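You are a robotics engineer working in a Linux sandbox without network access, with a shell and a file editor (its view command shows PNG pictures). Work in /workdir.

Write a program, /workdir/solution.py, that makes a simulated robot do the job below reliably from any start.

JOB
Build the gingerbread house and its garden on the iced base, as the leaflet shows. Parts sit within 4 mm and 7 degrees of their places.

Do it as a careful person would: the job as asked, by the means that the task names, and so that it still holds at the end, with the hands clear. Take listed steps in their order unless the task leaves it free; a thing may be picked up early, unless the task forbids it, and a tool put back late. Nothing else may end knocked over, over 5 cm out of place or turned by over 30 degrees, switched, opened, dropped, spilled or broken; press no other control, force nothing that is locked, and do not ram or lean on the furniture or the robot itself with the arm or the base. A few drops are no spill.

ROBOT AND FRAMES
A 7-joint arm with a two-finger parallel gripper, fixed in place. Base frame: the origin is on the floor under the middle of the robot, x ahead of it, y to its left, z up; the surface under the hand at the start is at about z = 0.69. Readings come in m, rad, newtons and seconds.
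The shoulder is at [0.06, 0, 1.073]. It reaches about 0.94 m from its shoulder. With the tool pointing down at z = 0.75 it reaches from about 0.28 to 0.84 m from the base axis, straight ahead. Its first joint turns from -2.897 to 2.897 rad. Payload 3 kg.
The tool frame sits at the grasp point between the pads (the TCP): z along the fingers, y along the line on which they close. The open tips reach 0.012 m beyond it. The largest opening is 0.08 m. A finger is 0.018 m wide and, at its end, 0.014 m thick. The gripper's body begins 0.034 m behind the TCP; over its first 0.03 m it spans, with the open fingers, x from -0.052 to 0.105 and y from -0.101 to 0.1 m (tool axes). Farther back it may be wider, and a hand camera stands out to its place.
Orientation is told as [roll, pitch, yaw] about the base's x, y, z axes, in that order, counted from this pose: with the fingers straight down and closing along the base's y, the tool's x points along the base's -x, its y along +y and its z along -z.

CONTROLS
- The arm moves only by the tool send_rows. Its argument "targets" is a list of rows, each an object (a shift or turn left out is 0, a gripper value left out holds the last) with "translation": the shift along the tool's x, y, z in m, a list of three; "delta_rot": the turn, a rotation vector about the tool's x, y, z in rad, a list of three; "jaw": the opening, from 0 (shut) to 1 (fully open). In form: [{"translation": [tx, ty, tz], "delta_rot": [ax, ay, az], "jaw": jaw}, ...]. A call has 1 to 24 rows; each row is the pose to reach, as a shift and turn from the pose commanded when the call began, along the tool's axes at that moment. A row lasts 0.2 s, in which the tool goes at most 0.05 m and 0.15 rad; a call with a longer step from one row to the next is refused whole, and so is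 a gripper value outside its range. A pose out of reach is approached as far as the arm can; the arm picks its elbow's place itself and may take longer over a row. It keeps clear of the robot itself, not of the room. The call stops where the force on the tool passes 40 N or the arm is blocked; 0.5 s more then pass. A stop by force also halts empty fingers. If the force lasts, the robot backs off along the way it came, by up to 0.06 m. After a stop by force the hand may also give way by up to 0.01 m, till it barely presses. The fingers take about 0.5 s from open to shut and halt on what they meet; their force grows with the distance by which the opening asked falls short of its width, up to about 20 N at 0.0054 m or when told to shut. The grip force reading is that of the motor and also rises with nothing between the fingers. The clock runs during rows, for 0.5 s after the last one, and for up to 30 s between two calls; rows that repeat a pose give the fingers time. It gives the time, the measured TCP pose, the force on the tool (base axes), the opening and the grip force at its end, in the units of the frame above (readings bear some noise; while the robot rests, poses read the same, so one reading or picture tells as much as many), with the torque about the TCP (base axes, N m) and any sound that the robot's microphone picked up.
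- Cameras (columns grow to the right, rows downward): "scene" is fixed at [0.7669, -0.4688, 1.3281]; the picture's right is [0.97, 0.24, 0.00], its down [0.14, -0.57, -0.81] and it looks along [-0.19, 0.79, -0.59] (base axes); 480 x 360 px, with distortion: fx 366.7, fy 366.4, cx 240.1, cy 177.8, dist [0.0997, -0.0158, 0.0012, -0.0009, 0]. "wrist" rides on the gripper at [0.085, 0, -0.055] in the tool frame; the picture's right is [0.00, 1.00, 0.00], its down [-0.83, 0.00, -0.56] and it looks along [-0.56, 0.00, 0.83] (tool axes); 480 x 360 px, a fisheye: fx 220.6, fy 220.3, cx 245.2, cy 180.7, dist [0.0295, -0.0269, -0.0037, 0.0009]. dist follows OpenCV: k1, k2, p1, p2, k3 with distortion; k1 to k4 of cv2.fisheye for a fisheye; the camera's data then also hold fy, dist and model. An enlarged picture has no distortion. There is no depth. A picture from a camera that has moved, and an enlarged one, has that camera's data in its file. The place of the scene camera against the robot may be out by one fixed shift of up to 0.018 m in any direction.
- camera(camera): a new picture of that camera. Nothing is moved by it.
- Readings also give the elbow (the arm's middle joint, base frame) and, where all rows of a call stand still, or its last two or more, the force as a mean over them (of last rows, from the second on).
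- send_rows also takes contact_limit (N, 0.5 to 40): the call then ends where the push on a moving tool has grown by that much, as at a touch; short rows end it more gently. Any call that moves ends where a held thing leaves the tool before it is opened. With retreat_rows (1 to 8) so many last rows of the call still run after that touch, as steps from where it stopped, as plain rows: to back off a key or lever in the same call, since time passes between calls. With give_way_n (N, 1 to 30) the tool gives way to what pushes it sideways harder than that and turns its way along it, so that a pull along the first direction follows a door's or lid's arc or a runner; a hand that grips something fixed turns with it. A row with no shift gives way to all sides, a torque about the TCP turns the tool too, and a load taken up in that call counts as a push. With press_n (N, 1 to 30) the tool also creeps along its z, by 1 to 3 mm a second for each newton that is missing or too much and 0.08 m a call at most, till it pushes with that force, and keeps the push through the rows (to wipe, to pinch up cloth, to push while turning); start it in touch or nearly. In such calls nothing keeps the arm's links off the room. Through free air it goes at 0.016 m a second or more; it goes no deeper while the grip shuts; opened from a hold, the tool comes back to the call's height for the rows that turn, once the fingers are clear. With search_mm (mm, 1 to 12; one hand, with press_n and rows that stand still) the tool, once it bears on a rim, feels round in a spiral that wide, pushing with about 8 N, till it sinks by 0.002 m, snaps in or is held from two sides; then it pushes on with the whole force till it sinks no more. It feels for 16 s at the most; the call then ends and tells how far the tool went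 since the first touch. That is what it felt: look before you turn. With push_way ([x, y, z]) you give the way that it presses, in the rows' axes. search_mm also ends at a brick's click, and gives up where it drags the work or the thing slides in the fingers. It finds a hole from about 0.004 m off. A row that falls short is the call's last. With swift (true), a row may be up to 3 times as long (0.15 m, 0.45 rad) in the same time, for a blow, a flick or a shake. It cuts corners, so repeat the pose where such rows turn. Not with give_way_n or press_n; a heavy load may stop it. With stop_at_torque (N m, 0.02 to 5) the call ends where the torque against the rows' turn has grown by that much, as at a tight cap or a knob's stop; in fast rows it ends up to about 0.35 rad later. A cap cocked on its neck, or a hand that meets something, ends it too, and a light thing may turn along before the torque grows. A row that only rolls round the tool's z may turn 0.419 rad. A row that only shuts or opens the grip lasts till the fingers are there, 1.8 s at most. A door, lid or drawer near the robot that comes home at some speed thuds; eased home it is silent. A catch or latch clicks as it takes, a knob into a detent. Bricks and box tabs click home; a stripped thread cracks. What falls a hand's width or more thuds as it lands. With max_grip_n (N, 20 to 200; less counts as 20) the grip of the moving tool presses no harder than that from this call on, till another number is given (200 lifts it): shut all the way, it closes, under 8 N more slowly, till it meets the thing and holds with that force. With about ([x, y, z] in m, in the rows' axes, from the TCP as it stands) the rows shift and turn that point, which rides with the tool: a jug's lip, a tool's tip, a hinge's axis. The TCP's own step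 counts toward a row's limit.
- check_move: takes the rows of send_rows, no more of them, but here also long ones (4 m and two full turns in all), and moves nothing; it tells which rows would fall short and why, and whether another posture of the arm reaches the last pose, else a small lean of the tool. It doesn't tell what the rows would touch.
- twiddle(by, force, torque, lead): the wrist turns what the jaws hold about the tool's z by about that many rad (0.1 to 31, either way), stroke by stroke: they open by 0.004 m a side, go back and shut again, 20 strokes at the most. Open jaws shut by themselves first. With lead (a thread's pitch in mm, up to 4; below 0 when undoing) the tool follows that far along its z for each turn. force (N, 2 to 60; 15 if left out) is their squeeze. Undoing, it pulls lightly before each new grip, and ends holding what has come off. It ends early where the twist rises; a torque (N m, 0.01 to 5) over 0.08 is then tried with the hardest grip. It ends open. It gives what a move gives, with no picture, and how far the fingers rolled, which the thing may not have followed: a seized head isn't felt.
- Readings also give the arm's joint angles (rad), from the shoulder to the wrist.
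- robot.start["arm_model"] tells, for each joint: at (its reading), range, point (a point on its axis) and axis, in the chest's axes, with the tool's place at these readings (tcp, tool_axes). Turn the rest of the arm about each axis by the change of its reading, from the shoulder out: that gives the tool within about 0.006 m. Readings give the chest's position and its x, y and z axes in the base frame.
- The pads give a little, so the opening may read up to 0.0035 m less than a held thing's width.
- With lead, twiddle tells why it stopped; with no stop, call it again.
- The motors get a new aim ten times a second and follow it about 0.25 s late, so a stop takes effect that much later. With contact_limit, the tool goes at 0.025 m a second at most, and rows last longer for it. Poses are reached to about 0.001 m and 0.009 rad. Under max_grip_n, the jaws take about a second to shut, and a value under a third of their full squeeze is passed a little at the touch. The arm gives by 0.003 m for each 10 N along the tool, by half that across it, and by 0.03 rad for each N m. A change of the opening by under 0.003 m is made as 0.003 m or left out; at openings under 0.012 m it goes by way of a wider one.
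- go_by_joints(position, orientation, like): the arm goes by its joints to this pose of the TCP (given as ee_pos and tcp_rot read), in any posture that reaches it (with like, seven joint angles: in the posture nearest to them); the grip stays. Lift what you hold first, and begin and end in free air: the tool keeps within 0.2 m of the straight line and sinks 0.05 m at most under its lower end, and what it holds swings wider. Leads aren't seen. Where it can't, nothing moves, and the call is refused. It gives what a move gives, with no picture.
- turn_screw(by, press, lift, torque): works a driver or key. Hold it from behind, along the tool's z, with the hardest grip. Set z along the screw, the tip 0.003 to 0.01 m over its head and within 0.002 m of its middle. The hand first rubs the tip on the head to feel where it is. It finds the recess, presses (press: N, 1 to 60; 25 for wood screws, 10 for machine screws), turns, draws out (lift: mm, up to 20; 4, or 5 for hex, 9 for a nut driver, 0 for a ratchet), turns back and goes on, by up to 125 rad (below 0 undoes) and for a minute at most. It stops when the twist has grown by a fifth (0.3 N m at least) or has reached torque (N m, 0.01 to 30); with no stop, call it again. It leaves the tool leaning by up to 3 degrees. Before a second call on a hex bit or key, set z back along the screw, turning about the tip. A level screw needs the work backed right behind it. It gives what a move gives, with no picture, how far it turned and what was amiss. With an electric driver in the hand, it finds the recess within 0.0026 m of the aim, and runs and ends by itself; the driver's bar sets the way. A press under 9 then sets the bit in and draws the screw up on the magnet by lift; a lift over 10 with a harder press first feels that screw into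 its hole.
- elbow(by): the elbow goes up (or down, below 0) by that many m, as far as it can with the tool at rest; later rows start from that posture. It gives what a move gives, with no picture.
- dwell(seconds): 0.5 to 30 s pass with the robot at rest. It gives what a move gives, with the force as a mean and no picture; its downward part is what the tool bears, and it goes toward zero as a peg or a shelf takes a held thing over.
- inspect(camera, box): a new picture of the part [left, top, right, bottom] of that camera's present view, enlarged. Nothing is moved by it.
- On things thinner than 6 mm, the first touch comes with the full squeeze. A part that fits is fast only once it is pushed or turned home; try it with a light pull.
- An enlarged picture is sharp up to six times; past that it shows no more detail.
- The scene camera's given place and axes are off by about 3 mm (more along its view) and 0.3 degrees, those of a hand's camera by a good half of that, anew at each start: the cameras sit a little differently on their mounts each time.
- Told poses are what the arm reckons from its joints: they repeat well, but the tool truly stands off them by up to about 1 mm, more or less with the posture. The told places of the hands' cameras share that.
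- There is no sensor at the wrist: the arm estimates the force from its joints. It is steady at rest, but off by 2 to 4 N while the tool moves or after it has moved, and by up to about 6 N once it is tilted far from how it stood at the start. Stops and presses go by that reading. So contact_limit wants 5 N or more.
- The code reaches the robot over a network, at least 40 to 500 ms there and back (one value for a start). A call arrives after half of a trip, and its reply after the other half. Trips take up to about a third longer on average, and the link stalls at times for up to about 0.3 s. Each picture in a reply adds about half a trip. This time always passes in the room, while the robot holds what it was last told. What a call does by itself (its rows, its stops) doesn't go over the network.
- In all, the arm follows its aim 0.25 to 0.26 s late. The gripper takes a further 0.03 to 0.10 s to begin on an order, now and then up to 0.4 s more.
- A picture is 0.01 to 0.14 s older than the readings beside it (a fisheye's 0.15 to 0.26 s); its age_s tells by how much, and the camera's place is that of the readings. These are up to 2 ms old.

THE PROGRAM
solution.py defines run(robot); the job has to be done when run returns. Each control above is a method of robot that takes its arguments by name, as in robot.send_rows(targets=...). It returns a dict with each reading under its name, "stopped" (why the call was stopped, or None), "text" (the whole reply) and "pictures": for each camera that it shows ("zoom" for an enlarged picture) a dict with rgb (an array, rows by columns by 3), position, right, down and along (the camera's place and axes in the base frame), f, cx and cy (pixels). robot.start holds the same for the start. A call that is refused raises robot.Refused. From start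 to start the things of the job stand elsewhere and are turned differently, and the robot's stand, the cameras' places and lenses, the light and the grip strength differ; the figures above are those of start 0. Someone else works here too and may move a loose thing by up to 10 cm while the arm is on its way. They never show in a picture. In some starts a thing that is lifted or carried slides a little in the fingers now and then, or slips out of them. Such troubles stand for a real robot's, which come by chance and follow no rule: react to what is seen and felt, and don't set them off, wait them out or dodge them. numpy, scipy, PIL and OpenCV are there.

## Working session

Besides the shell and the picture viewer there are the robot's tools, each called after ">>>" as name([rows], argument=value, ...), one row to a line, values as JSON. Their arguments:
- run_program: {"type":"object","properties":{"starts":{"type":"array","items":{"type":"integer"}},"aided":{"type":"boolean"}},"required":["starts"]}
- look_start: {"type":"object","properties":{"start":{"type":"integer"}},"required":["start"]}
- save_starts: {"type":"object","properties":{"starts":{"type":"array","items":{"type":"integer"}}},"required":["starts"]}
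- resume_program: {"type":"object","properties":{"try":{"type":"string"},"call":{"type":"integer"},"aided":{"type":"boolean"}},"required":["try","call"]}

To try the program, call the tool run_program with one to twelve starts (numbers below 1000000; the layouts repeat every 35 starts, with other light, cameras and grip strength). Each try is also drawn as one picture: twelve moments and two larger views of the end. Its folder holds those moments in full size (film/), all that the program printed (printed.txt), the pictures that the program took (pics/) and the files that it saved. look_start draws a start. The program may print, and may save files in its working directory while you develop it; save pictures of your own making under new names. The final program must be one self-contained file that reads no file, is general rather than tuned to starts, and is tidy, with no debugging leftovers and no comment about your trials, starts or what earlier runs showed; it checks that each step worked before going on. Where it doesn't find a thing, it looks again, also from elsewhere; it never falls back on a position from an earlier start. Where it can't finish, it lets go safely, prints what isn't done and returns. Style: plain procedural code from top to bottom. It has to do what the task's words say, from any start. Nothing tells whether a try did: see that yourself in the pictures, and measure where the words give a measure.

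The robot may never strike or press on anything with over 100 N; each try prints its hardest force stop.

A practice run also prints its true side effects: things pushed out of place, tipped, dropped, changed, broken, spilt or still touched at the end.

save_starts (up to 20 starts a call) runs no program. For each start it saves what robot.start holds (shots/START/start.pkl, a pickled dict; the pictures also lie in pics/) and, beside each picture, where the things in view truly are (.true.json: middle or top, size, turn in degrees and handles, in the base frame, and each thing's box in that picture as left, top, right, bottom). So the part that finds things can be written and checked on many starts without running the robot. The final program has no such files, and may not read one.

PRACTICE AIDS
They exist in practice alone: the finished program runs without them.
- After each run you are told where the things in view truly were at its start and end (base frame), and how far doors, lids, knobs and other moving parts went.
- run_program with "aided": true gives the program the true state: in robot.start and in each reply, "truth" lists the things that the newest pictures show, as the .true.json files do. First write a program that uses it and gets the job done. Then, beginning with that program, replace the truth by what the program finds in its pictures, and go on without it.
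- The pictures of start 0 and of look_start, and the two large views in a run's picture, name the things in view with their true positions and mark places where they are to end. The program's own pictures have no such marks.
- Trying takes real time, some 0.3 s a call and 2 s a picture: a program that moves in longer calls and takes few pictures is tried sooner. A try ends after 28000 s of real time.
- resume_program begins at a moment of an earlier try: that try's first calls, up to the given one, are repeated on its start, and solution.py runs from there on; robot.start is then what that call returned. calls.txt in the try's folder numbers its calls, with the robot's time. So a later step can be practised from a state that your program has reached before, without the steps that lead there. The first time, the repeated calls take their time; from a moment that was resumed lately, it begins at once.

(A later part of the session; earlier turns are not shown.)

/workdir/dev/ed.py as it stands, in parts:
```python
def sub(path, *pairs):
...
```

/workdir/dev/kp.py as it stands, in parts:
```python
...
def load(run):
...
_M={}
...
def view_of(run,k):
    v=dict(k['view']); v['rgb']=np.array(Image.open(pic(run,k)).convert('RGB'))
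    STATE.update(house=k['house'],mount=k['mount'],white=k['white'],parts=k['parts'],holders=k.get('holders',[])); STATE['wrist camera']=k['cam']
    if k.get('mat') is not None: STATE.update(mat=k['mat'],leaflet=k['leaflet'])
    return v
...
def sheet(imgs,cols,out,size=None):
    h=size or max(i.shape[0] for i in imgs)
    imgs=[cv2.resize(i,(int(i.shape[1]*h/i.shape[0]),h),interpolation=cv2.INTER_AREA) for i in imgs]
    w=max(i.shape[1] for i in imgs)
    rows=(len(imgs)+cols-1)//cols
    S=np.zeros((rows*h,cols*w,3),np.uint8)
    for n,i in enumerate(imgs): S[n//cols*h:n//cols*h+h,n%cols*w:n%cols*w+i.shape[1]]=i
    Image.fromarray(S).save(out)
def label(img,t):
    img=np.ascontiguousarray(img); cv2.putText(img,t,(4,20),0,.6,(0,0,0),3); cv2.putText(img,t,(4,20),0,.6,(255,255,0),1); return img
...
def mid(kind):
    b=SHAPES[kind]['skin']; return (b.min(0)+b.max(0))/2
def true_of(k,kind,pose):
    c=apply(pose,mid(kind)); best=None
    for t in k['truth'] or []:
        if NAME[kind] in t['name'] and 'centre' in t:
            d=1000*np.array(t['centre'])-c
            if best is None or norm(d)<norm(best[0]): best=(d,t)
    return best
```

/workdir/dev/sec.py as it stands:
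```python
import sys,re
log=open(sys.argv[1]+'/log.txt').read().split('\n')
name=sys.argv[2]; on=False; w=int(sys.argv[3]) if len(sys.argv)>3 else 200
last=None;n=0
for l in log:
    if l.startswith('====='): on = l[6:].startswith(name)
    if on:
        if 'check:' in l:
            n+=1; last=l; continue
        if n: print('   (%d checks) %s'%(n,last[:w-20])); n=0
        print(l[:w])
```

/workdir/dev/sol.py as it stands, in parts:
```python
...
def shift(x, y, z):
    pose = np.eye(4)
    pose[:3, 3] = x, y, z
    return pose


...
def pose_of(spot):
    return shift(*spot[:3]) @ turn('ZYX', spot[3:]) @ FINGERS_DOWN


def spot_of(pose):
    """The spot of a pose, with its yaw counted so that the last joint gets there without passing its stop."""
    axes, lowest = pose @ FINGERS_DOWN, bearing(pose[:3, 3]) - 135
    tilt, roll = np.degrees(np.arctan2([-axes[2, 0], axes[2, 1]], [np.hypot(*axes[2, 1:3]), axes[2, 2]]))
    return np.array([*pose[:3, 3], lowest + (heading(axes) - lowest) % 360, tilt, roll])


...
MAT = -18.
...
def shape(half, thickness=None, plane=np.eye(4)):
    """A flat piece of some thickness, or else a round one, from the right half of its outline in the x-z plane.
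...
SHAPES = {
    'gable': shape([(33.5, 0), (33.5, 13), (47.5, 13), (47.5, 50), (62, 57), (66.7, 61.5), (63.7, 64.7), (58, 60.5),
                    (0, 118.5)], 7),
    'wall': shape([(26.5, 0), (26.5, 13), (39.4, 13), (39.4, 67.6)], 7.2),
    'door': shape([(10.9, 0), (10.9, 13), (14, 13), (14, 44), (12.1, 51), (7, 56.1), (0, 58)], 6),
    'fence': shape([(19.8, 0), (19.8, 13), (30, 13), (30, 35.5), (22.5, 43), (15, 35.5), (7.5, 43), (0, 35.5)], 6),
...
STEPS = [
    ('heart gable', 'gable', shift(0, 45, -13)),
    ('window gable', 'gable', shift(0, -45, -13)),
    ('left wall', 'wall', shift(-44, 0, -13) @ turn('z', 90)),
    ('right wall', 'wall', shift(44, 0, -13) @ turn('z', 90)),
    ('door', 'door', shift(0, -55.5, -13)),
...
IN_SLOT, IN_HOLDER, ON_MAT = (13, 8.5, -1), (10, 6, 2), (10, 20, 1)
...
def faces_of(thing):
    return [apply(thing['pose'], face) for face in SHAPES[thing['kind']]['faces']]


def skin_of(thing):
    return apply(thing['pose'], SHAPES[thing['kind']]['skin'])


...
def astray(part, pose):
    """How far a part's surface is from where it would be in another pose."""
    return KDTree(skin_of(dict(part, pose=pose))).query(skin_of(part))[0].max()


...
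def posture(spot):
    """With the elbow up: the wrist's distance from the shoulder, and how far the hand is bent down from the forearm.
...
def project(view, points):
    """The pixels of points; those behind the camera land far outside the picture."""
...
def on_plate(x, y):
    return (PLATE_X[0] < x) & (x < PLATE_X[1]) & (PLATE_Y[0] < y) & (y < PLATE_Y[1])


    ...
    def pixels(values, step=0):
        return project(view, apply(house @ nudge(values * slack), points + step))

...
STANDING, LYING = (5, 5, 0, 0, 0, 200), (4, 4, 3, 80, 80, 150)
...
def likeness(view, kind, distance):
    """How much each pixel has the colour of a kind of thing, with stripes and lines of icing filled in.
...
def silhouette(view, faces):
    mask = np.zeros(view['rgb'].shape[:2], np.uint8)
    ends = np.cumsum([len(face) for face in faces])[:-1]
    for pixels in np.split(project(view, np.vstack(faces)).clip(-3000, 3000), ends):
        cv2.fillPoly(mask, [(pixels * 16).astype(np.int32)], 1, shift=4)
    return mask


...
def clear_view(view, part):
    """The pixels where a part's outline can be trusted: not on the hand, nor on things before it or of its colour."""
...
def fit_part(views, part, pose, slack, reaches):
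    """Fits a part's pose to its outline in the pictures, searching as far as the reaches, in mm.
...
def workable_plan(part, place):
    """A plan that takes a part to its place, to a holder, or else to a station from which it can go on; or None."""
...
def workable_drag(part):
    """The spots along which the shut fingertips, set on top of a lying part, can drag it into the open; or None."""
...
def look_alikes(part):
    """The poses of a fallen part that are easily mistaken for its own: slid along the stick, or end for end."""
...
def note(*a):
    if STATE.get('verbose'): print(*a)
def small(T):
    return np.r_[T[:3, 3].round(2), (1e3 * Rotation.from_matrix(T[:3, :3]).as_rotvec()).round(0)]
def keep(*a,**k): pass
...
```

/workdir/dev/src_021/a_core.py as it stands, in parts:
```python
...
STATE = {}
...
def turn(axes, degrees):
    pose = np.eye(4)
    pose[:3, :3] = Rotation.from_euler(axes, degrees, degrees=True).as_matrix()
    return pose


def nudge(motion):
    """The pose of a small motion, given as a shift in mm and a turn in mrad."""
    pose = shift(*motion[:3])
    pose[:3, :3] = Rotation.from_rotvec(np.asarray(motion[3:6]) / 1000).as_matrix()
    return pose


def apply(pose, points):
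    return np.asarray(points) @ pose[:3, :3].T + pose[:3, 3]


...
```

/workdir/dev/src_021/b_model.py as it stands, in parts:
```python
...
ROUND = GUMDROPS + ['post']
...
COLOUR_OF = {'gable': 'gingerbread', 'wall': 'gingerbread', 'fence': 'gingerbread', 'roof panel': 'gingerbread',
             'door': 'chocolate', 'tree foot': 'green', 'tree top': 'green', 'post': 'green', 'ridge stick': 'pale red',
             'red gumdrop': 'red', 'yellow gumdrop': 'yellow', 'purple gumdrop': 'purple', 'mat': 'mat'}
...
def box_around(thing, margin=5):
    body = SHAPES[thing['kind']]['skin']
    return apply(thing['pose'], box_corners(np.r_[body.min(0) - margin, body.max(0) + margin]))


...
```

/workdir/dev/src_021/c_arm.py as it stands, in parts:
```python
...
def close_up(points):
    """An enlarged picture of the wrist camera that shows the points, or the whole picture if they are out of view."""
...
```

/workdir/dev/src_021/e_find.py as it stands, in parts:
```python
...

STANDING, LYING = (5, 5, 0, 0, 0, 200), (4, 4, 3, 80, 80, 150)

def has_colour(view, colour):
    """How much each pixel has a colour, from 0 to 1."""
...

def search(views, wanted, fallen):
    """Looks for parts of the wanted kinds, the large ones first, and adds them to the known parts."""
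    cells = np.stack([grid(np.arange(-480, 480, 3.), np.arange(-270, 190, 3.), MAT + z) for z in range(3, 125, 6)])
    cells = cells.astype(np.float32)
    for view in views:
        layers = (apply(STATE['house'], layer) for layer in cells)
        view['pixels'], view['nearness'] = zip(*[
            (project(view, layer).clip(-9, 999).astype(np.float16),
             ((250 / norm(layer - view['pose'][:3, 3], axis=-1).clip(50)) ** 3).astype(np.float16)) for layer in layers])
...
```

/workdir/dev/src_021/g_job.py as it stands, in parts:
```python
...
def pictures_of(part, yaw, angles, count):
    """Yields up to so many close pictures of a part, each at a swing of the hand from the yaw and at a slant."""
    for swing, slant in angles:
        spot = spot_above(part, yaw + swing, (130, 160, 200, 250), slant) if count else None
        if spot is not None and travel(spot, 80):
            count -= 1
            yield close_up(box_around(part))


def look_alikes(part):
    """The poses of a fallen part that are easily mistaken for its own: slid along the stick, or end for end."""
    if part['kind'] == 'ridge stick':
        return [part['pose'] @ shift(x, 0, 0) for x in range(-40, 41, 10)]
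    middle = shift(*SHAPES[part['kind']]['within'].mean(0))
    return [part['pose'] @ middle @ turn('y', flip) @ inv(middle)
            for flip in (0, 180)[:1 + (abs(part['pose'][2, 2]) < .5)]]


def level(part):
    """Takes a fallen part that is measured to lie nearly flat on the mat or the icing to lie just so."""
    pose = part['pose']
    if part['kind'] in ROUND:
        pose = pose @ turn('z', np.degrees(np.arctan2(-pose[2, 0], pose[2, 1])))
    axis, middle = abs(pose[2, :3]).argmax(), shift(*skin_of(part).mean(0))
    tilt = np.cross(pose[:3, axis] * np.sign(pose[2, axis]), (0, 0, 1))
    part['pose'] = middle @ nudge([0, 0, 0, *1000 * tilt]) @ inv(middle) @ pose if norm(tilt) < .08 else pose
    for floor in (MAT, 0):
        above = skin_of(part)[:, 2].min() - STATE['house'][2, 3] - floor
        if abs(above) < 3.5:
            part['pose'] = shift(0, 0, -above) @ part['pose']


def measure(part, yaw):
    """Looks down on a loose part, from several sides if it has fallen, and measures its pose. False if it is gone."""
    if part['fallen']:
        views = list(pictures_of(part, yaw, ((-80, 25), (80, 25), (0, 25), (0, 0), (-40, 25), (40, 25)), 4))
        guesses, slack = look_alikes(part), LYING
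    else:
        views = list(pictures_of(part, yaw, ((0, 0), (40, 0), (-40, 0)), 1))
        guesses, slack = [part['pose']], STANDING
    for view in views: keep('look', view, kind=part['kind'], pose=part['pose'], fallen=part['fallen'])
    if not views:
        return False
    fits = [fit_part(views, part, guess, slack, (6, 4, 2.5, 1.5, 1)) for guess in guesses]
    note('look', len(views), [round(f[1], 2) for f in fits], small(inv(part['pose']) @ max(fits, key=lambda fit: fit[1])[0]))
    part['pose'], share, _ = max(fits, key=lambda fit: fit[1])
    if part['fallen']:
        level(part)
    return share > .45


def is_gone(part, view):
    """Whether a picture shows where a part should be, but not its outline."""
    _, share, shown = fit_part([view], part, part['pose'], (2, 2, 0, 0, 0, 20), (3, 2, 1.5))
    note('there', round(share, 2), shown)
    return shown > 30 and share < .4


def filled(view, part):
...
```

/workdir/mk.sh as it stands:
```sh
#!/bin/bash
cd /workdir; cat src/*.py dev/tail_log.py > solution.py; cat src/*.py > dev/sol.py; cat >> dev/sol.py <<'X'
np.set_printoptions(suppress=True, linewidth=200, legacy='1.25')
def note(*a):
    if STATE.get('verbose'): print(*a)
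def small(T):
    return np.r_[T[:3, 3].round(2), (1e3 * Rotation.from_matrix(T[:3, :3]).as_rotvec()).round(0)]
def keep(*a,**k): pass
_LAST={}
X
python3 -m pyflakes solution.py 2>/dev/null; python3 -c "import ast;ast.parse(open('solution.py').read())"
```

```bash
cd /workdir/dev; cat > mkset.py <<'E'
from kp import *
import os,itertools
out=[]
for r in sorted(glob.glob('/workdir/runs/0*')):
    run=r.split('/')[-1]
    if run<'016' or not os.path.exists(r+'/keep.pkl'): continue
    ks=[k for k in load(run) if k['label']=='look' and k.get('fallen')]
    for call,g in itertools.groupby(ks,key=lambda k:k['call']):
        g=list(g); k=g[0]
        views=[view_of(run,q) for q in g]
        t=true_of(k,k['kind'],k['pose'])
        out.append(dict(run=run,call=call,kind=k['kind'],pose=k['pose'],views=views,truth=t and t[1],state={n:STATE[n] for n in ('house','mount','white','parts','holders','wrist camera','mat') if n in STATE}))
pickle.dump(out,open('/tmp/fallen.pkl','wb')); print(len(out))
E
python3 mkset.py; cat > t40.py <<'E'
from kp import *
D=pickle.load(open('/tmp/fallen.pkl','rb'))
# distinct situations
seen=[];sel=[]
for i,d in enumerate(D):
    t=d['truth']
    if t is None: continue
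    c=1000*np.array(t['centre'])
    if norm(c-apply(d['pose'],mid(d['kind'])))>35: continue
    key=(d['run'],d['kind'],tuple((c/4).round()),t['tilt']//4)
    if key in seen: continue
    seen.append(key); sel.append(i)
print(len(sel))
pickle.dump([D[i] for i in sel],open('/tmp/fallen_sel.pkl','wb'))
import collections
print(collections.Counter((D[i]['kind'], 'up' if D[i]['truth']['tilt']<4 else 'flat' if abs(D[i]['truth']['tilt']-90)<3 else 'odd') for i in sel))
E
python3 t40.py
```

```text
Traceback (most recent call last):
  File "/workdir/dev/mkset.py", line 10, in <module>
    views=[view_of(run,q) for q in g]
           ~~~~~~~^^^^^^^
  File "/workdir/dev/kp.py", line 23, in view_of
    v=dict(k['view']); v['rgb']=np.array(Image.open(pic(run,k)).convert('RGB'))
                                                    ~~~^^^^^^^
  File "/workdir/dev/kp.py", line 21, in pic
    c=list(_M[run]); return _M[run][c[c.index(k['call'])-k.get('back',0)]]
                                      ~~~~~~~^^^^^^^^^^^
ValueError: 331 is not in list
Traceback (most recent call last):
  File "/workdir/dev/t40.py", line 2, in <module>
    D=pickle.load(open('/tmp/fallen.pkl','rb'))
                  ~~~~^^^^^^^^^^^^^^^^^^^^^^^^
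FileNotFoundError: [Errno 2] No such file or directory: '/tmp/fallen.pkl'
```

```bash
cd /workdir/dev; python3 - <<'E'
s=open('kp.py').read()
s=s.replace("c=list(_M[run]); return _M[run][c[c.index(k['call'])-k.get('back',0)]]","c=[n for n in _M[run] if n<=k['call']]; return _M[run][c[-1-k.get('back',0)]]")
open('kp.py','w').write(s)
E
python3 mkset.py; python3 t40.py
```

```text
252
120
Counter({('tree top', 'odd'): 17, ('door', 'up'): 12, ('tree foot', 'flat'): 11, ('tree foot', 'odd'): 10, ('wall', 'flat'): 8, ('tree top', 'flat'): 7, ('wall', 'odd'): 6, ('roof panel', 'up'): 6, ('door', 'flat'): 6, ('wall', 'up'): 5, ('door', 'odd'): 4, ('purple gumdrop', 'up'): 4, ('tree top', 'up'): 4, ('red gumdrop', 'up'): 3, ('roof panel', 'odd'): 2, ('yellow gumdrop', 'up'): 2, ('yellow gumdrop', 'flat'): 2, ('fence', 'odd'): 2, ('fence', 'flat'): 2, ('red gumdrop', 'flat'): 2, ('tree foot', 'up'): 2, ('ridge stick', 'odd'): 1, ('purple gumdrop', 'flat'): 1, ('red gumdrop', 'odd'): 1})
```

```bash
cd /workdir/dev; cat > est.py <<'E'
from kp import *
import sol

def blot_of(view, part, cell):
    """The cells of a picture that have a part's colour, those that tell anything about it, and their size in pixels."""
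    distance = norm(skin_of(part).mean(0) - view['pose'][:3, 3])
    clear, size = clear_view(view, part), cell * view['f'] / distance
    coloured = likeness(view, part['kind'], distance) * clear
    clear = clear * ((coloured > .5) | (silhouette(view, [f for holder in STATE['holders'] for f in faces_of(holder)]) == 0))
    coloured, clear = (np.pad(cv2.resize(image.astype(np.float32), None, fx=1 / size, fy=1 / size, interpolation=cv2.INTER_AREA), 1) for image in (coloured, clear))
    return coloured > .2, (clear > .8) | (coloured > .2), size

def likely_poses(views, part, N=2000, K=40, C=25):
    skin, random = SHAPES[part['kind']]['skin'], np.random.default_rng(0)
    cell = max(2.5, np.ptp(skin, axis=0).max() / 22)
    points = skin[np.unique((skin / (.8 * cell)).round(), axis=0, return_index=True)[1]]
    blots = [blot_of(view, part, cell) for view in views]
    centre = skin.mean(0)

    def overlap(poses):
        body = points @ poses[:, :3, :3].transpose(0, 2, 1) + poses[:, None, :3, 3]
        x, y, z = np.moveaxis(apply(inv(STATE['house']), body), -1, 0)
        bare = z > np.where(on_plate(x, y), -1, MAT - 2)
        common = either = 0
        for view, (blot, clear, size) in zip(views, blots):
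            x, y = np.moveaxis((project(view, body) / size + 1).clip(0, np.array(blot.shape[::-1]) - 1).astype(int), -1, 0)
            cover = np.zeros((len(poses), *blot.shape), bool)
            cover[np.arange(len(poses))[:, None], y * bare, x] = True
            common, either = common + (cover & blot).sum((1, 2)), either + (cover & clear | blot).sum((1, 2))
        return common / (either + 1) * (1 - np.maximum(0, .8 - bare.mean(1)))

    def misses(point):
        return np.concatenate([(project(view, point) / size + .5 - np.argwhere(blot).mean(0)[::-1]) for view, (blot, _, size) in zip(views, blots) if blot.any()] + [(point - apply(part['pose'], centre)) / 30])
    middle = least_squares(misses, apply(part['pose'], centre), loss='soft_l1').x

    def varied(pose, count, spread):
        motions = np.tile(np.eye(4), (count, 1, 1))
        motions[:, :3, :3] = Rotation.from_rotvec(random.normal(0, spread / 25, (count, 3))).as_matrix()
        motions[:, :3, 3] = random.normal(0, spread, (count, 3))
        motions[0] = np.eye(4)
        return pose @ shift(*centre) @ motions @ shift(*-centre)

    poses = np.tile(shift(*middle), (N, 1, 1))
    poses[:, :3, :3] = Rotation.random(N, random).as_matrix()
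    poses = poses @ shift(*-centre)
    poses = [part['pose'], *poses[np.argsort(-overlap(poses))[:K]]]
    for spread in (4, 4, 3, 2, 2, 1):
        poses = [tries[overlap(tries).argmax()] for tries in (varied(pose, C, spread) for pose in poses)]
    poses = np.array(poses)
    best = []
    for pose in poses[np.argsort(-overlap(poses))]:
        if len(best) < 5 and all(astray(dict(part, pose=pose), other) > 6 for other in best):
            best.append(pose)
    return best, overlap

def setup(d):
    STATE.update(d['state'])
    cands=[p for p in STATE['parts'] if p['kind']==d['kind'] and np.allclose(p['pose'],d['pose'])]
    part=cands[0] if cands else dict(kind=d['kind'],pose=d['pose'],place=None,fallen=True)
    return [dict(v) for v in d['views']],part
def err(d,pose):
    t=d['truth']; e=norm(1000*np.array(t['centre'])-apply(pose,mid(d['kind'])))
    return e, np.degrees(np.arccos(np.clip(pose[2,2],-1,1)))-t['tilt']
E
cat > t41.py <<'E'
from est import *
import time
D=pickle.load(open('/tmp/fallen_sel.pkl','rb'))
res={}
idx=list(range(len(D)))[int(sys.argv[1])::int(sys.argv[2])]
for i in idx:
    d=D[i]; views,part=setup(d); t0=time.time()
    old=max([fit_part(views,part,g,LYING,(6,4,2.5,1.5,1)) for g in look_alikes(part)],key=lambda f:f[1])
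    t1=time.time(); G,ov=likely_poses(views,part); t2=time.time()
    fits=[fit_part(views,part,g,(4,4,4,100,100,100),(4,2.5,1.5,1)) for g in G]+[old]
    o=ov(np.array([f[0] for f in fits]))
    j=int(np.argmax([f[1]*x for f,x in zip(fits,o)])); new=fits[j]
    res[i]=(old,new,o[-1],o[j])
    print(i,d['run'][:3],d['run'][9:],d['kind'],'T',d['truth']['tilt'],'| old s%.2f o%.2f e%.1f t%.0f'%(old[1],o[-1],*err(d,old[0])),'| new',j,'s%.2f o%.2f e%.1f t%.0f'%(new[1],o[j],*err(d,new[0])),'%.0fs'%(t2-t1),flush=True)
pickle.dump(res,open('/tmp/res%s.pkl'%sys.argv[1],'wb'))
E
export OMP_NUM_THREADS=1 OPENBLAS_NUM_THREADS=1; (timeout 560 python3 t41.py 0 4 > /tmp/r0.txt 2>&1 &  timeout 560 python3 t41.py 1 4 > /tmp/r1.txt 2>&1; wait); cat /tmp/r0.txt /tmp/r1.txt | sort -n
```

```text
0 016 15 wall T 74 | old s0.93 o0.88 e0.9 t0 | new 0 s0.93 o0.88 e0.9 t0 5s
1 016 15 roof panel T 0 | old s1.00 o0.73 e1.4 t0 | new 2 s0.99 o0.73 e1.4 t0 4s
4 016 15 yellow gumdrop T 90 | old s1.00 o0.85 e1.2 t-0 | new 1 s1.00 o0.86 e1.2 t-0 1s
5 016 15 yellow gumdrop T 90 | old s1.00 o0.85 e1.2 t1 | new 0 s0.99 o0.86 e1.1 t1 1s
8 016 16 wall T 0 | old s0.95 o0.79 e1.3 t0 | new 3 s0.95 o0.80 e1.3 t0 5s
9 016 16 roof panel T 180 | old s0.99 o0.78 e15.9 t-180 | new 1 s0.99 o0.80 e15.9 t-180 4s
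12 016 17 roof panel T 0 | old s0.95 o0.76 e1.5 t1 | new 5 s0.95 o0.76 e1.5 t1 5s
13 016 17 red gumdrop T 0 | old s0.78 o0.56 e1.7 t177 | new 0 s0.83 o0.59 e2.4 t5 2s
16 016 17 fence T 74 | old s0.96 o0.86 e0.6 t-1 | new 5 s0.96 o0.86 e0.6 t-1 3s
17 016 2 door T 106 | old s0.83 o0.76 e0.6 t-0 | new 4 s0.85 o0.76 e0.6 t-0 2s
20 016 2 purple gumdrop T 0 | old s0.84 o0.73 e2.4 t177 | new 1 s0.86 o0.74 e2.1 t178 2s
21 016 2 fence T 90 | old s0.89 o0.78 e0.6 t-0 | new 0 s0.90 o0.78 e0.8 t-2 3s
24 016 8 wall T 84 | old s0.97 o0.90 e0.4 t-0 | new 4 s0.97 o0.90 e0.4 t-0 5s
25 016 8 red gumdrop T 0 | old s0.85 o0.72 e2.1 t179 | new 2 s0.84 o0.73 e2.1 t5 2s
28 017 37 door T 0 | old s0.66 o0.20 e2.4 t3 | new 5 s0.66 o0.20 e2.4 t3 2s
29 017 39 door T 0 | old s0.48 o0.26 e0.3 t0 | new 0 s0.52 o0.27 e12.3 t5 2s
32 017 53 door T 0 | old s0.60 o0.15 e0.6 t2 | new 4 s0.16 o0.58 e30.9 t98 2s
33 017 53 tree top T 93 | old s0.96 o0.92 e0.5 t-0 | new 5 s0.96 o0.92 e0.5 t-0 2s
36 017 53 tree top T 90 | old s0.96 o0.90 e0.7 t0 | new 0 s0.96 o0.90 e0.7 t0 2s
37 019 36 door T 0 | old s0.62 o0.22 e1.8 t2 | new 3 s0.41 o0.42 e29.4 t66 2s
40 019 46 door T 0 | old s0.43 o0.14 e2.6 t2 | new 5 s0.43 o0.14 e2.6 t2 2s
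41 019 48 door T 0 | old s0.68 o0.18 e0.9 t1 | new 5 s0.68 o0.18 e0.9 t1 2s
44 019 51 door T 90 | old s0.66 o0.71 e0.6 t-2 | new 5 s0.66 o0.71 e0.6 t-2 2s
45 019 51 door T 0 | old s0.70 o0.16 e0.5 t1 | new 5 s0.70 o0.16 e0.5 t1 2s
48 020 70 wall T 90 | old s0.81 o0.91 e0.8 t-0 | new 5 s0.81 o0.91 e0.8 t-0 6s
49 020 70 wall T 0 | old s0.92 o0.76 e0.4 t0 | new 0 s0.92 o0.76 e0.4 t0 5s
52 020 71 tree foot T 82 | old s0.46 o0.57 e11.9 t-76 | new 4 s0.96 o0.80 e1.5 t-0 3s
53 020 71 tree foot T 83 | old s0.45 o0.56 e10.8 t-78 | new 1 s0.94 o0.75 e1.3 t-1 2s
56 020 71 tree foot T 109 | old s0.54 o0.57 e3.9 t-108 | new 0 s0.85 o0.66 e1.5 t0 3s
57 020 71 tree top T 8 | old s0.89 o0.67 e1.8 t-0 | new 0 s0.91 o0.67 e1.9 t-0 2s
60 020 71 tree top T 65 | old s0.96 o0.89 e1.5 t-2 | new 0 s0.96 o0.89 e1.5 t-1 2s
61 020 71 tree top T 65 | old s0.92 o0.84 e1.6 t-2 | new 5 s0.92 o0.84 e1.6 t-2 3s
64 020 71 tree top T 66 | old s0.95 o0.85 e1.0 t-0 | new 5 s0.95 o0.85 e1.0 t-0 2s
65 020 71 tree top T 8 | old s0.87 o0.63 e1.5 t-0 | new 5 s0.87 o0.63 e1.5 t-0 2s
68 020 72 tree top T 0 | old s0.86 o0.93 e1.4 t0 | new 3 s0.86 o0.94 e1.4 t0 2s
69 020 73 wall T 0 | old s0.94 o0.87 e0.6 t0 | new 4 s0.94 o0.88 e0.6 t0 5s
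72 020 73 tree top T 97 | old s0.89 o0.87 e0.7 t-0 | new 0 s0.90 o0.87 e0.7 t-0 2s
73 020 74 wall T 101 | old s0.98 o0.92 e1.5 t-0 | new 3 s0.98 o0.93 e1.5 t-0 5s
76 020 74 tree foot T 90 | old s0.07 o0.39 e21.1 t-0 | new 0 s0.91 o0.88 e1.1 t-0 3s
77 020 74 tree foot T 90 | old s0.93 o0.87 e1.5 t-1 | new 3 s0.95 o0.87 e1.5 t-0 2s
80 020 75 tree foot T 0 | old s0.97 o0.83 e0.8 t0 | new 1 s0.97 o0.83 e0.8 t0 3s
81 020 75 tree foot T 93 | old s0.26 o0.31 e18.2 t-81 | new 1 s0.91 o0.90 e0.5 t0 3s
84 020 76 door T 90 | old s0.53 o0.33 e1.0 t2 | new 5 s0.53 o0.33 e1.0 t2 2s
85 020 76 tree foot T 126 | old s0.49 o0.72 e12.5 t-115 | new 2 s0.96 o0.88 e0.9 t0 3s
88 020 76 tree top T 90 | old s0.92 o0.84 e0.8 t0 | new 1 s0.93 o0.84 e0.9 t0 2s
89 020 76 tree top T 90 | old s0.28 o0.57 e13.0 t-1 | new 2 s0.95 o0.84 e1.1 t0 2s
92 020 77 wall T 90 | old s0.73 o0.76 e0.6 t1 | new 5 s0.73 o0.76 e0.6 t1 5s
93 020 77 wall T 90 | old s0.80 o0.92 e0.7 t-1 | new 5 s0.80 o0.92 e0.7 t-1 6s
96 020 78 tree top T 60 | old s0.96 o0.80 e0.8 t-1 | new 3 s0.97 o0.81 e0.8 t-0 2s
97 020 78 tree top T 63 | old s0.97 o0.87 e1.3 t-1 | new 3 s0.99 o0.88 e1.4 t-1 2s
100 020 80 wall T 90 | old s0.95 o0.88 e0.9 t1 | new 5 s0.95 o0.88 e0.9 t1 6s
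101 020 80 wall T 90 | old s0.70 o0.61 e3.0 t4 | new 4 s0.58 o0.74 e9.2 t-4 5s
104 020 80 wall T 90 | old s0.84 o0.90 e1.2 t-0 | new 5 s0.84 o0.90 e1.2 t-0 5s
105 020 80 tree foot T 90 | old s0.93 o0.84 e0.6 t-0 | new 0 s0.93 o0.85 e0.5 t0 2s
108 020 80 tree foot T 90 | old s0.90 o0.85 e0.5 t-1 | new 0 s0.91 o0.85 e0.5 t-1 3s
109 020 80 tree foot T 90 | old s0.13 o0.35 e9.3 t-25 | new 3 s0.88 o0.85 e0.7 t-1 3s
112 020 80 tree top T 90 | old s0.96 o0.88 e0.5 t-1 | new 2 s0.96 o0.88 e0.5 t-1 2s
113 020 87 wall T 0 | old s0.88 o0.79 e1.1 t0 | new 5 s0.88 o0.79 e1.1 t0 5s
116 021 107 roof panel T 0 | old s1.00 o0.70 e0.9 t0 | new 0 s1.00 o0.70 e0.9 t0 5s
117 021 110 roof panel T 0 | old s0.99 o0.81 e1.4 t1 | new 5 s0.99 o0.81 e1.4 t1 5s
```

```bash
cd /workdir/dev; export OMP_NUM_THREADS=1 OPENBLAS_NUM_THREADS=1; (timeout 560 python3 t41.py 2 4 > /tmp/r2.txt 2>&1 &  timeout 560 python3 t41.py 3 4 > /tmp/r3.txt 2>&1; wait); cat /tmp/r2.txt /tmp/r3.txt | sort -n | awk '{print}' | python3 -c "
import sys,re
for l in sys.stdin:
    m=re.findall(r's(\d\.\d+) o(\d\.\d+) e(\d+\.\d) t(-?\d+)',l)
    if len(m)<2 or 'stick' in l or any(float(x[2])>2.5 or abs(int(x[3]))>5 or float(x[0])<.7 for x in m): print(l.strip())
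"
```

```text
11 016 17 roof panel T 0 | old s0.54 o0.73 e3.0 t3 | new 0 s0.76 o0.77 e2.4 t0 5s
18 016 2 ridge stick T 35 | old s0.78 o0.72 e1.0 t-35 | new 3 s0.80 o0.71 e1.0 t22 1s
19 016 2 red gumdrop T 0 | old s0.81 o0.70 e1.4 t7 | new 2 s0.81 o0.70 e1.4 t7 2s
27 016 8 purple gumdrop T 0 | old s0.87 o0.76 e1.6 t178 | new 0 s0.88 o0.75 e2.4 t2 1s
30 017 40 door T 0 | old s0.68 o0.16 e0.5 t1 | new 5 s0.68 o0.16 e0.5 t1 2s
31 017 45 door T 0 | old s0.62 o0.15 e0.9 t1 | new 5 s0.62 o0.15 e0.9 t1 2s
38 019 39 door T 1 | old s0.54 o0.27 e0.7 t0 | new 3 s0.40 o0.42 e29.1 t63 2s
42 019 48 purple gumdrop T 0 | old s0.83 o0.73 e2.6 t3 | new 0 s0.83 o0.74 e2.5 t3 2s
43 019 50 door T 0 | old s0.64 o0.16 e1.2 t0 | new 5 s0.64 o0.16 e1.2 t0 2s
46 019 54 door T 0 | old s0.40 o0.19 e2.9 t3 | new 3 s0.41 o0.53 e25.0 t68 2s
51 020 71 tree foot T 96 | old s0.44 o0.60 e15.7 t-92 | new 0 s0.96 o0.86 e1.2 t0 3s
54 020 71 tree foot T 105 | old s0.63 o0.58 e16.1 t-97 | new 1 s0.93 o0.72 e1.8 t0 3s
55 020 71 tree foot T 83 | old s0.40 o0.53 e15.4 t-74 | new 0 s0.90 o0.71 e1.0 t-1 3s
83 020 76 door T 90 | old s0.46 o0.22 e1.0 t2 | new 5 s0.46 o0.22 e1.0 t2 1s
86 020 76 tree foot T 121 | old s0.46 o0.67 e12.8 t-107 | new 0 s0.97 o0.85 e0.8 t1 2s
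87 020 76 tree foot T 120 | old s0.44 o0.68 e13.9 t-104 | new 0 s0.93 o0.86 e0.7 t0 3s
90 020 76 tree top T 88 | old s0.10 o0.42 e29.5 t-0 | new 4 s0.75 o0.76 e0.8 t1 2s
107 020 80 tree foot T 90 | old s0.13 o0.50 e7.6 t-17 | new 4 s0.90 o0.84 e0.6 t-1 3s
111 020 80 tree foot T 0 | old s0.46 o0.62 e11.1 t14 | new 0 s0.92 o0.80 e0.4 t0 3s
114 020 87 wall T 0 | old s0.23 o0.50 e19.7 t38 | new 3 s0.94 o0.78 e0.3 t0 4s
115 020 87 door T 6 | old s0.55 o0.76 e0.4 t0 | new 5 s0.55 o0.76 e0.4 t0 2s
```

```bash
cd /workdir/dev; python3 sec.py ../runs/020_start80 door 150 | grep -v -E '^unw|checks' | head -30; cat > t42.py <<'E'
from est import *
D=pickle.load(open('/tmp/fallen_sel.pkl','rb'))
ims=[]
for i in map(int,sys.argv[1:]):
    d=D[i]; views,part=setup(d)
    for v in views[:4]:
        dist=norm(skin_of(part).mean(0)-v['pose'][:3,3])
        ims.append(label(v['rgb'].copy(),str(i)))
        L=(np.dstack([likeness(v,d['kind'],dist),has_colour(v,COLOUR_OF[d['kind']]),clear_view(v,part)*.6])*255).astype(np.uint8)
        ims.append(L)
sheet(ims,8,'/tmp/a.png',190)
E
python3 t42.py 28 46 83 115 44
```

```text
===== door 0 1099.5
plan 1 18.9 [10.   5.8] 28 [ 0. 11. 34.] [497. 490. 736. 223.  30.  -0.] [525. 228. 741. 225.  30.  -0.] final
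look 1 [0.84] [-0.34  0.02  0.    0.   -0.   32.  ]
plan 1 18.1 [10.   5.8] 28 [ 0. 11. 34.] [498. 490. 736. 225.  30.  -0.] [525. 228. 741. 225.  30.  -0.] final
there 0.95 90
grip [ 0.87 -0.09  0.39 -0.   -9.    7.  ] 26.8 [0.946, 0.874, -0.222, 1.943, -0.66, -0.232, -2.395]
DROPPED in row 6
LOST 1133.0 [-117.   20.  171.]
===== door 1 1137.3
door [0.34, 0.29, 0.25, 0.22, 0.21, 0.21, 0.2, 0.19]
found [[-0. -0.  1.]] [-149.   64.  -18.]
===== door 2 1168.6
no plan 0
plan 1 7.6 [6.2 9.3] 28 [ 0. 11. 31.] [520. 433. 733.  40.  12.   0.] [497. 490. 733. 223.  12.  -0.] STATION
look 1 [0.45] [ 1.26 -0.04 -0.    0.   -0.   68.  ]
===== door 3 1186.7
door [0.42, 0.36, 0.27, 0.23, 0.22, 0.2, 0.2, 0.19]
found [[0. 0. 1.]] [-150.   65.  -18.]
===== door 4 1216.3
no plan 0
plan 1 6.9 [6.3 8.8] 28 [ 0.  9. 31.] [518. 433. 733.  43.  12.   0.] [499. 492. 733. 223.  12.  -0.] STATION
look 1 [0.45] [ 0.66  0.2  -0.    0.   -0.    9.  ]
===== door 5 1234.7
door [0.38, 0.34, 0.26, 0.24, 0.23, 0.2, 0.19, 0.17]
found [[0. 0. 1.]] [-150.   65.  -18.]
===== door 6 1264.5
no plan 0
plan 1 5.6 [ 7.5 10. ] 28 [ 0. 11. 34.] [519. 434. 736.  44.  -0.   0.] [513. 506. 736.  43.  -0.   0.] STATION
look 1 [0.44] [ 0.73  0.29  0.   -0.    0.   -9.  ]
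===== door 7 1283.2
```

View /tmp/a.png

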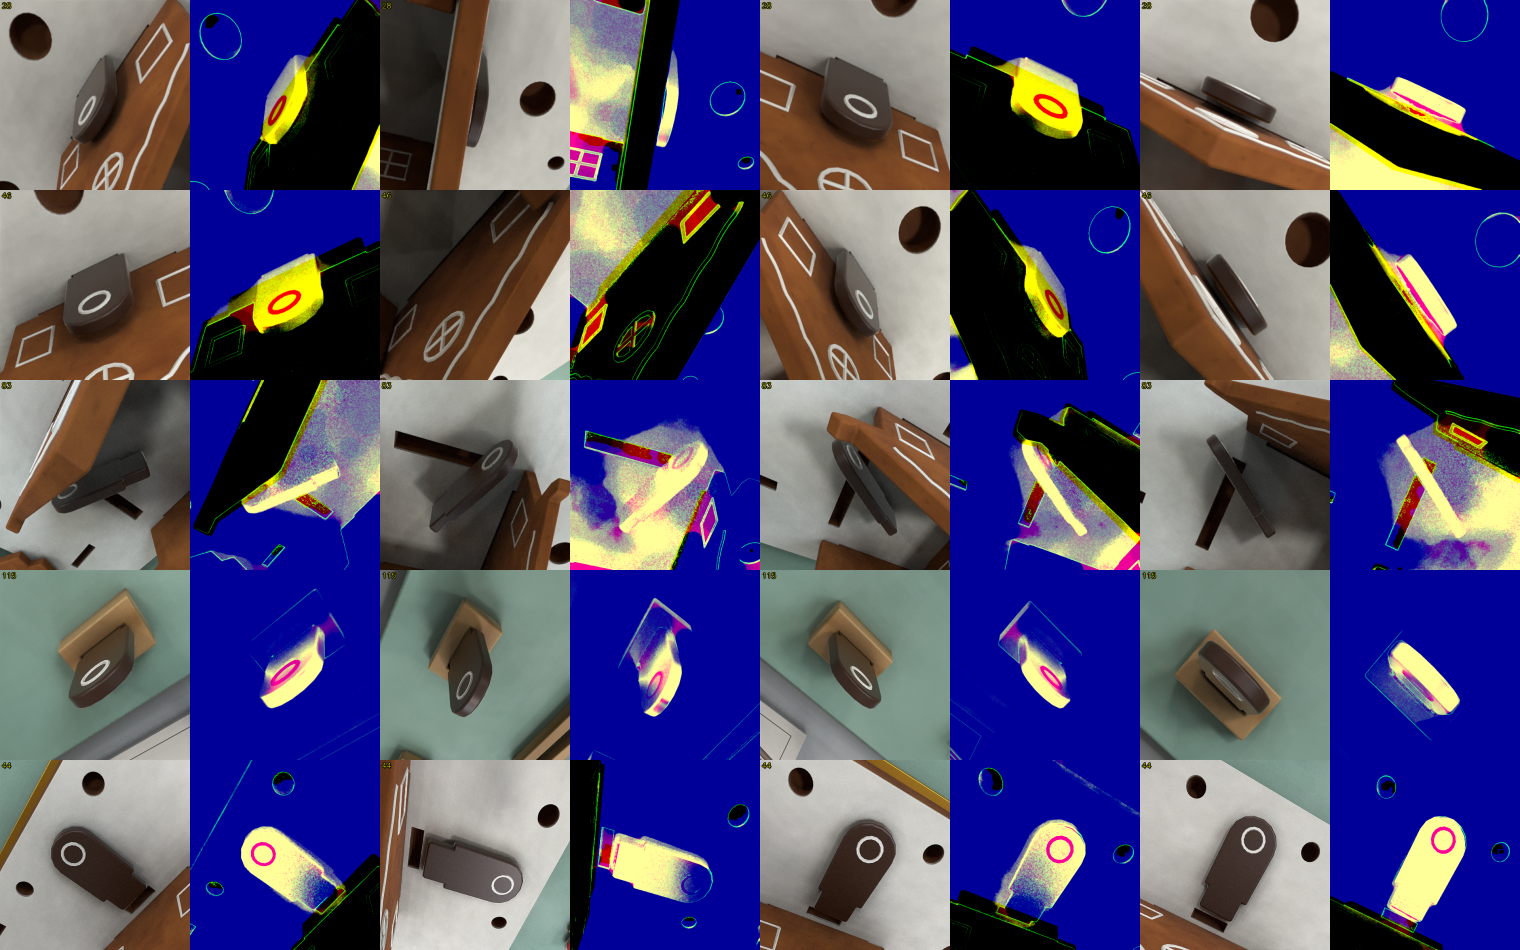

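```bash
cd /workdir/dev; cat ed.py; cat > e8.py <<'E'
from ed import sub
sub('e_find',
('''def search(views, wanted, fallen):''', '''def blot_of(view, part, cell):
    """A picture in cells so many mm wide: those with a part's colour, those that could show it, and their pixels."""
    distance = norm(skin_of(part).mean(0) - view['pose'][:3, 3])
    clear, size = clear_view(view, part), cell * view['f'] / distance
    coloured = likeness(view, part['kind'], distance) * clear
    clear = clear * (1 - silhouette(view, [face for holder in STATE['holders'] for face in faces_of(holder)]))
    coloured, clear = (cv2.resize(np.float32(image), None, fx=1 / size, fy=1 / size, interpolation=cv2.INTER_AREA)
                       for image in (coloured, clear))
    return np.pad(coloured > .2, 1), np.pad(clear > .8, 1), size


def overlaps(views, blots, points, poses):
    """For many poses of a part, given by points on it, how well its silhouettes and the blots of its colour overlap."""
    body = points @ poses[:, :3, :3].transpose(0, 2, 1) + poses[:, None, :3, 3]
    x, y, z = np.moveaxis(apply(inv(STATE['house']), body), -1, 0)
    bare, common, either = z > np.where(on_plate(x, y), -1, MAT - 2), 0, 1
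    for view, (blot, clear, size) in zip(views, blots):
        cells = (project(view, body) / size + 1).clip(0, np.subtract(blot.shape[::-1], 1)).astype(int)
        cover = np.zeros((len(poses), *blot.shape), bool)
        cover[np.arange(len(poses))[:, None], cells[..., 1] * bare, cells[..., 0]] = True
        common, either = common + (cover & blot).sum((1, 2)), either + (cover & clear | blot).sum((1, 2))
    return common / either * np.minimum(1, bare.mean(1) + .2)


def likely_poses(views, part):
    """Of all the ways in which a fallen part may lie or lean, a few that fit the blots of its colour best."""
    skin, random = SHAPES[part['kind']]['skin'], np.random.default_rng(0)
    cell, centre = max(2.5, np.ptp(skin, axis=0).max() / 22), skin.mean(0)
    points = skin[np.unique((skin / (.8 * cell)).round(), axis=0, return_index=True)[1]] - centre
    blots, expected = [blot_of(view, part, cell) for view in views], apply(part['pose'], centre)

    def misses(point):
        return np.concatenate([project(view, point) / size + .5 - np.argwhere(blot).mean(0)[::-1]
                               for view, (blot, _, size) in zip(views, blots) if blot.any()] + [(point - expected) / 30])

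    def ranked(poses):
        return np.array(poses)[np.argsort(-overlaps(views, blots, points, np.array(poses)))]

    middle = shift(*least_squares(misses, expected, loss='soft_l1').x)
    poses = ranked([middle @ nudge(np.r_[0, 0, 0, 1000 * swing]) for swing in Rotation.random(2000, random).as_rotvec()])
    poses, found = [part['pose'] @ shift(*centre), *poses[:40]], []
    for spread in (4, 4, 3, 2, 2, 1):
        steps = random.normal(0, spread, (len(poses), 24, 6)) * [1, 1, 1, 40, 40, 40]
        poses = [ranked([pose] + [pose @ nudge(step) for step in row])[0] for pose, row in zip(poses, steps)]
    for pose in ranked(poses) @ shift(*-centre):
        upside_down = part['kind'] in ROUND and pose[2, 2] < -.8
        if len(found) < 5 and not upside_down and all(astray(dict(part, pose=pose), other) > 3 for other in found):
            found.append(pose)
    return found


def search(views, wanted, fallen):'''))
sub('g_job',
(('def look_alikes(part):','def is_gone(part, view):'), '''def level(part):
    """Takes a fallen part that is measured to rest nearly level on the mat or the icing to rest just so."""
    pose, tolerance = part['pose'], .08
    if part['kind'] in ROUND:
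        pose, tolerance = pose @ turn('z', np.degrees(np.arctan2(-pose[2, 0], pose[2, 1]))), .08 + .2 * (pose[2, 2] > .9)
    if part['kind'] == 'ridge stick':
        pose = pose @ shift(0, 0, 8) @ turn('x', np.degrees(np.arctan2(-pose[2, 1], pose[2, 2]))) @ shift(0, 0, -8)
    axis, middle = abs(pose[2, :3]).argmax(), shift(*skin_of(part).mean(0))
    tilt = np.cross(pose[:3, axis] * np.sign(pose[2, axis]), (0, 0, 1))
    part['pose'] = middle @ nudge([0, 0, 0, *1000 * tilt]) @ inv(middle) @ pose if norm(tilt) < tolerance else pose
    for floor in (MAT, 0):
        above = skin_of(part)[:, 2].min() - STATE['house'][2, 3] - floor
        if abs(above) < 3.5:
            part['pose'] = shift(0, 0, -above) @ part['pose']


def measure_fallen(views, part):
    """Measures the pose of a part that may lie in any way. Gives the share of its outline that agrees."""
    pose, share, _ = fit_part(views, part, part['pose'], LYING, (6, 4, 2.5, 1.5, 1))
    fits = [fit_part(views, part, guess, LEANING, (4, 2.5, 1.5, 1)) for guess in likely_poses(views, part)]
    note('look', len(views), [round(share, 2)] + [round(f[1], 2) for f in fits])
    best = max(fits, key=lambda fit: fit[1], default=(pose, share))
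    part['pose'], share = best[:2] if best[1] > max(share + .04, .6) else (pose, share)
    level(part)
    return share


def measure(part, yaw):
    """Measures the pose of a loose part: from above if it stands as expected, else from all sides. False if it is gone."""
    for view in [] if part['fallen'] else pictures_of(part, yaw, ((0, 0), (40, 0), (-40, 0)), 1):
        keep('look', view, kind=part['kind'], pose=part['pose'], fallen=False)
        pose, share, _ = fit_part([view], part, part['pose'], STANDING, (6, 4, 2.5, 1.5, 1))
        note('look', 1, [round(share, 2)], small(inv(part['pose']) @ pose))
        if share > .6:
            part['pose'] = pose
            return True
    part['fallen'] = True
    views = list(pictures_of(part, yaw, ((-80, 25), (80, 25), (0, 25), (0, 0), (-40, 25), (40, 25)), 4))
    for view in views: keep('look', view, kind=part['kind'], pose=part['pose'], fallen=True)
    return len(views) > 1 and measure_fallen(views, part) > .45


'''),
("yield close_up(box_around(part))","yield close_up(box_around(part, 15 if part['fallen'] else 5))"))
sub('e_find',("STANDING, LYING = (5, 5, 0, 0, 0, 200), (4, 4, 3, 80, 80, 150)","STANDING, LYING, LEANING = (5, 5, 0, 0, 0, 200), (4, 4, 3, 80, 80, 150), (4, 4, 4, 100, 100, 100)"))
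E
python3 e8.py; cd ..; ./mk.sh; grep -h '^look 1' runs/02[01]*/log.txt runs/019*/log.txt | awk '{print $3}' | tr -d '[]' | sort -n | awk '{a[int($1*20)]++} END{for(k in a) print k/20,a[k]}' | sort -n | tr '\n' ';'
```

```text
def sub(path, *pairs):
    path='/workdir/src/'+path if '/' not in path else path
    path+='' if path.endswith('.py') else '.py'
    s=open(path).read()
    for a,b in pairs:
        if isinstance(a,tuple):
            assert s.count(a[0])==1,(path,a,s.count(a[0])); i=s.index(a[0]); a=s[i:s.index(a[1],i)] if a[1] else s[i:]
        assert s.count(a)==1,(path,a,s.count(a))
        s=s.replace(a,b)
    open(path,'w').write(s)
0 6;0.2 1;0.4 2;0.45 3;0.55 3;0.6 1;0.65 12;0.7 16;0.75 17;0.8 18;0.85 6;0.9 16;0.95 326;1 123;
```

```bash
cd /workdir/dev; cat > t43.py <<'E'
from kp import *
from est import setup,err
D=pickle.load(open('/tmp/fallen_sel.pkl','rb'))
out={}
for i in range(int(sys.argv[1]),len(D),2):
    d=D[i]; views,part=setup(d); s=measure_fallen(views,part); out[i]=(part['pose'],s)
    e=err(d,part['pose'])
    if e[0]>2.5 or abs(e[1])>3 or s<.6: print(i,d['run'],d['kind'],'T',d['truth']['tilt'],'s%.2f e%.1f t%.0f'%(s,*e),flush=True)
pickle.dump(out,open('/tmp/meas%s.pkl'%sys.argv[1],'wb'))
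E
export OMP_NUM_THREADS=1 OPENBLAS_NUM_THREADS=1; (timeout 570 python3 t43.py 0 > /tmp/r2.txt 2>&1 &  timeout 570 python3 t43.py 1 > /tmp/r3.txt 2>&1; wait); cat /tmp/r2.txt /tmp/r3.txt | sort -n
```

```text
9 016_start16 roof panel T 180 s0.99 e17.6 t-180
11 016_start17 roof panel T 0 s0.54 e2.1 t0
13 016_start17 red gumdrop T 0 s0.78 e0.9 t180
18 016_start2 ridge stick T 35 s0.83 e0.8 t-35
20 016_start2 purple gumdrop T 0 s0.84 e1.2 t180
25 016_start8 red gumdrop T 0 s0.85 e1.0 t180
27 016_start8 purple gumdrop T 0 s0.87 e0.5 t180
29 017_start39 door T 0 s0.48 e0.3 t0
32 017_start53 door T 0 s0.60 e0.6 t0
38 019_start39 door T 1 s0.54 e0.7 t-1
40 019_start46 door T 0 s0.43 e2.6 t0
46 019_start54 door T 0 s0.40 e2.9 t0
83 020_start76 door T 90 s0.46 e1.1 t0
84 020_start76 door T 90 s0.53 e1.3 t0
86 020_start76 tree foot T 121 s0.97 e2.6 t1
87 020_start76 tree foot T 120 s0.93 e3.3 t0
90 020_start76 tree top T 88 s0.10 e29.5 t-0
115 020_start87 door T 6 s0.55 e1.0 t0
118 021_start111 red gumdrop T 68 s0.93 e1.4 t-3
```

```bash
cd /workdir/dev; python3 - <<'E'
from ed import sub
sub('e_find',("len(found) < 5 and not upside_down","len(found) < 8 and not upside_down"))
sub('g_job',(("    part['pose'] = middle @ nudge([0, 0, 0, *1000 * tilt])","def measure_fallen"),'''    part['pose'] = pose
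    if norm(tilt) < tolerance:
        part['pose'] = middle @ nudge([0, 0, 0, *1000 * tilt]) @ inv(middle) @ pose
        above = min(skin_of(part)[:, 2].min() - STATE['house'][2, 3] - np.array([MAT, 0]), key=abs)
        part['pose'] = shift(0, 0, -above * (abs(above) < 3.5)) @ part['pose']


'''))
E
cd ..; ./mk.sh; cd dev; cat > t44.py <<'E'
from kp import *
import sol,time
from est import setup,err
sol.reachable=lambda *spots: all(posture(s)[1]>-36 and 240<posture(s)[0]<717 for s in spots)
D=pickle.load(open('/tmp/fallen_sel.pkl','rb'))
M={**pickle.load(open('/tmp/meas0.pkl','rb')),**pickle.load(open('/tmp/meas1.pkl','rb'))}
def prep(i):
    d=D[i]; views,part=setup(d); part['pose']=M[i][0]; part['missed']=[]; part['fallen']=True
    STATE['aim']=pose_of([450,100,950,0,0,0])
    if not any(p is part for p in STATE['parts']): STATE['parts']=STATE['parts']+[part]
    taken=[p['place'] for p in STATE['parts'] if p['place'] is not None]
    free=[pl for _,k,pl in STEPS if k==d['kind'] and not any(np.allclose(pl,t) for t in taken)]
    return d,part,free[0] if free else None
if __name__=='__main__':
  idx=[i for i in range(len(D)) if D[i]['truth']['tilt']>4 and M[i][1]>.45 and D[i]['truth']['tilt']<170]
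  for i in idx[int(sys.argv[1])::2]:
    d,part,place=prep(i); t0=time.time(); o=[]
    if place is None: continue
    P=inv(STATE['house'])@part['pose']; c=apply(P,mid(d['kind']))
    pl=workable_plan(part,place)
    if pl is None:
        sp=workable_drag(part); o='NOTHING' if sp is None else 'drag'
    else:
        A,B=spot_of(pl['source']@pl['grasp']),spot_of(pl['pose']@pl['spin']@pl['grasp'])
        o='w%d t%d r%d>%d %s'%(pl['width'],A[4],A[5],B[4],'F' if pl['place'] is not None else ('mat' if pl['seating']==ON_MAT else 'holder'))
    print(i,d['run'][:3],d['run'][9:],d['kind'],c.round(),'up',P[2,:3].round(2),o,'%.0fs'%(time.time()-t0),flush=True)
E
export OMP_NUM_THREADS=1 OPENBLAS_NUM_THREADS=1; (timeout 570 python3 t44.py 0 > /tmp/r2.txt 2>&1 &  timeout 570 python3 t44.py 1 > /tmp/r3.txt 2>&1; wait); cat /tmp/r2.txt /tmp/r3.txt | sort -n
```

```text
                                                               ~~~~~~^^^^^^^
                                                               ~~~~~~^^^^^^^
                  ~~~~~~^^^^^^^^^^^^^^^^^^^^^^^^^^^^^^^^^^^^^^^^^^^^^^^^^^^^^^^^^^^^^^^^^^^^^^^^^^^^^^^^^^^^^^
                  ~~~~~~^^^^^^^^^^^^^^^^^^^^^^^^^^^^^^^^^^^^^^^^^^^^^^^^^^^^^^^^^^^^^^^^^^^^^^^^^^^^^^^^^^^^^^
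                ^^^^^
                ^^^^^
    for goal in goals:
    for goal in goals:
    for holder in sorted(STATE['holders'], key=lambda holder: (holder['for'] != kind, HOLDERS[holder['for']])):
    for holder in sorted(STATE['holders'], key=lambda holder: (holder['for'] != kind, HOLDERS[holder['for']])):
    for holder in sorted(STATE['holders'], key=lambda holder: (holder['for'] != kind, HOLDERS[holder['for']])):
    for holder in sorted(STATE['holders'], key=lambda holder: (holder['for'] != kind, HOLDERS[holder['for']])):
    pl=workable_plan(part,place)
    pl=workable_plan(part,place)
    plan = workable(part, part['pose'], seats(part, place))
    plan = workable(part, part['pose'], seats(part, place))
  File "/workdir/dev/sol.py", line 1042, in <lambda>
  File "/workdir/dev/sol.py", line 1042, in <lambda>
  File "/workdir/dev/sol.py", line 1042, in seats
  File "/workdir/dev/sol.py", line 1042, in seats
  File "/workdir/dev/sol.py", line 1091, in workable
  File "/workdir/dev/sol.py", line 1091, in workable
  File "/workdir/dev/sol.py", line 1113, in workable_plan
  File "/workdir/dev/sol.py", line 1113, in workable_plan
  File "/workdir/dev/t44.py", line 20, in <module>
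  File "/workdir/dev/t44.py", line 20, in <module>
KeyError: 'for'
KeyError: 'for'
Traceback (most recent call last):
Traceback (most recent call last):
2 016 15 roof panel [163. -56.   4.] up [-0.27  0.01  0.96] w22 t15 r0>45 F 0s
5 016 15 yellow gumdrop [ 340. -158.   -9.] up [-0.  1.  0.] w17 t51 r0>-38 F 4s
```

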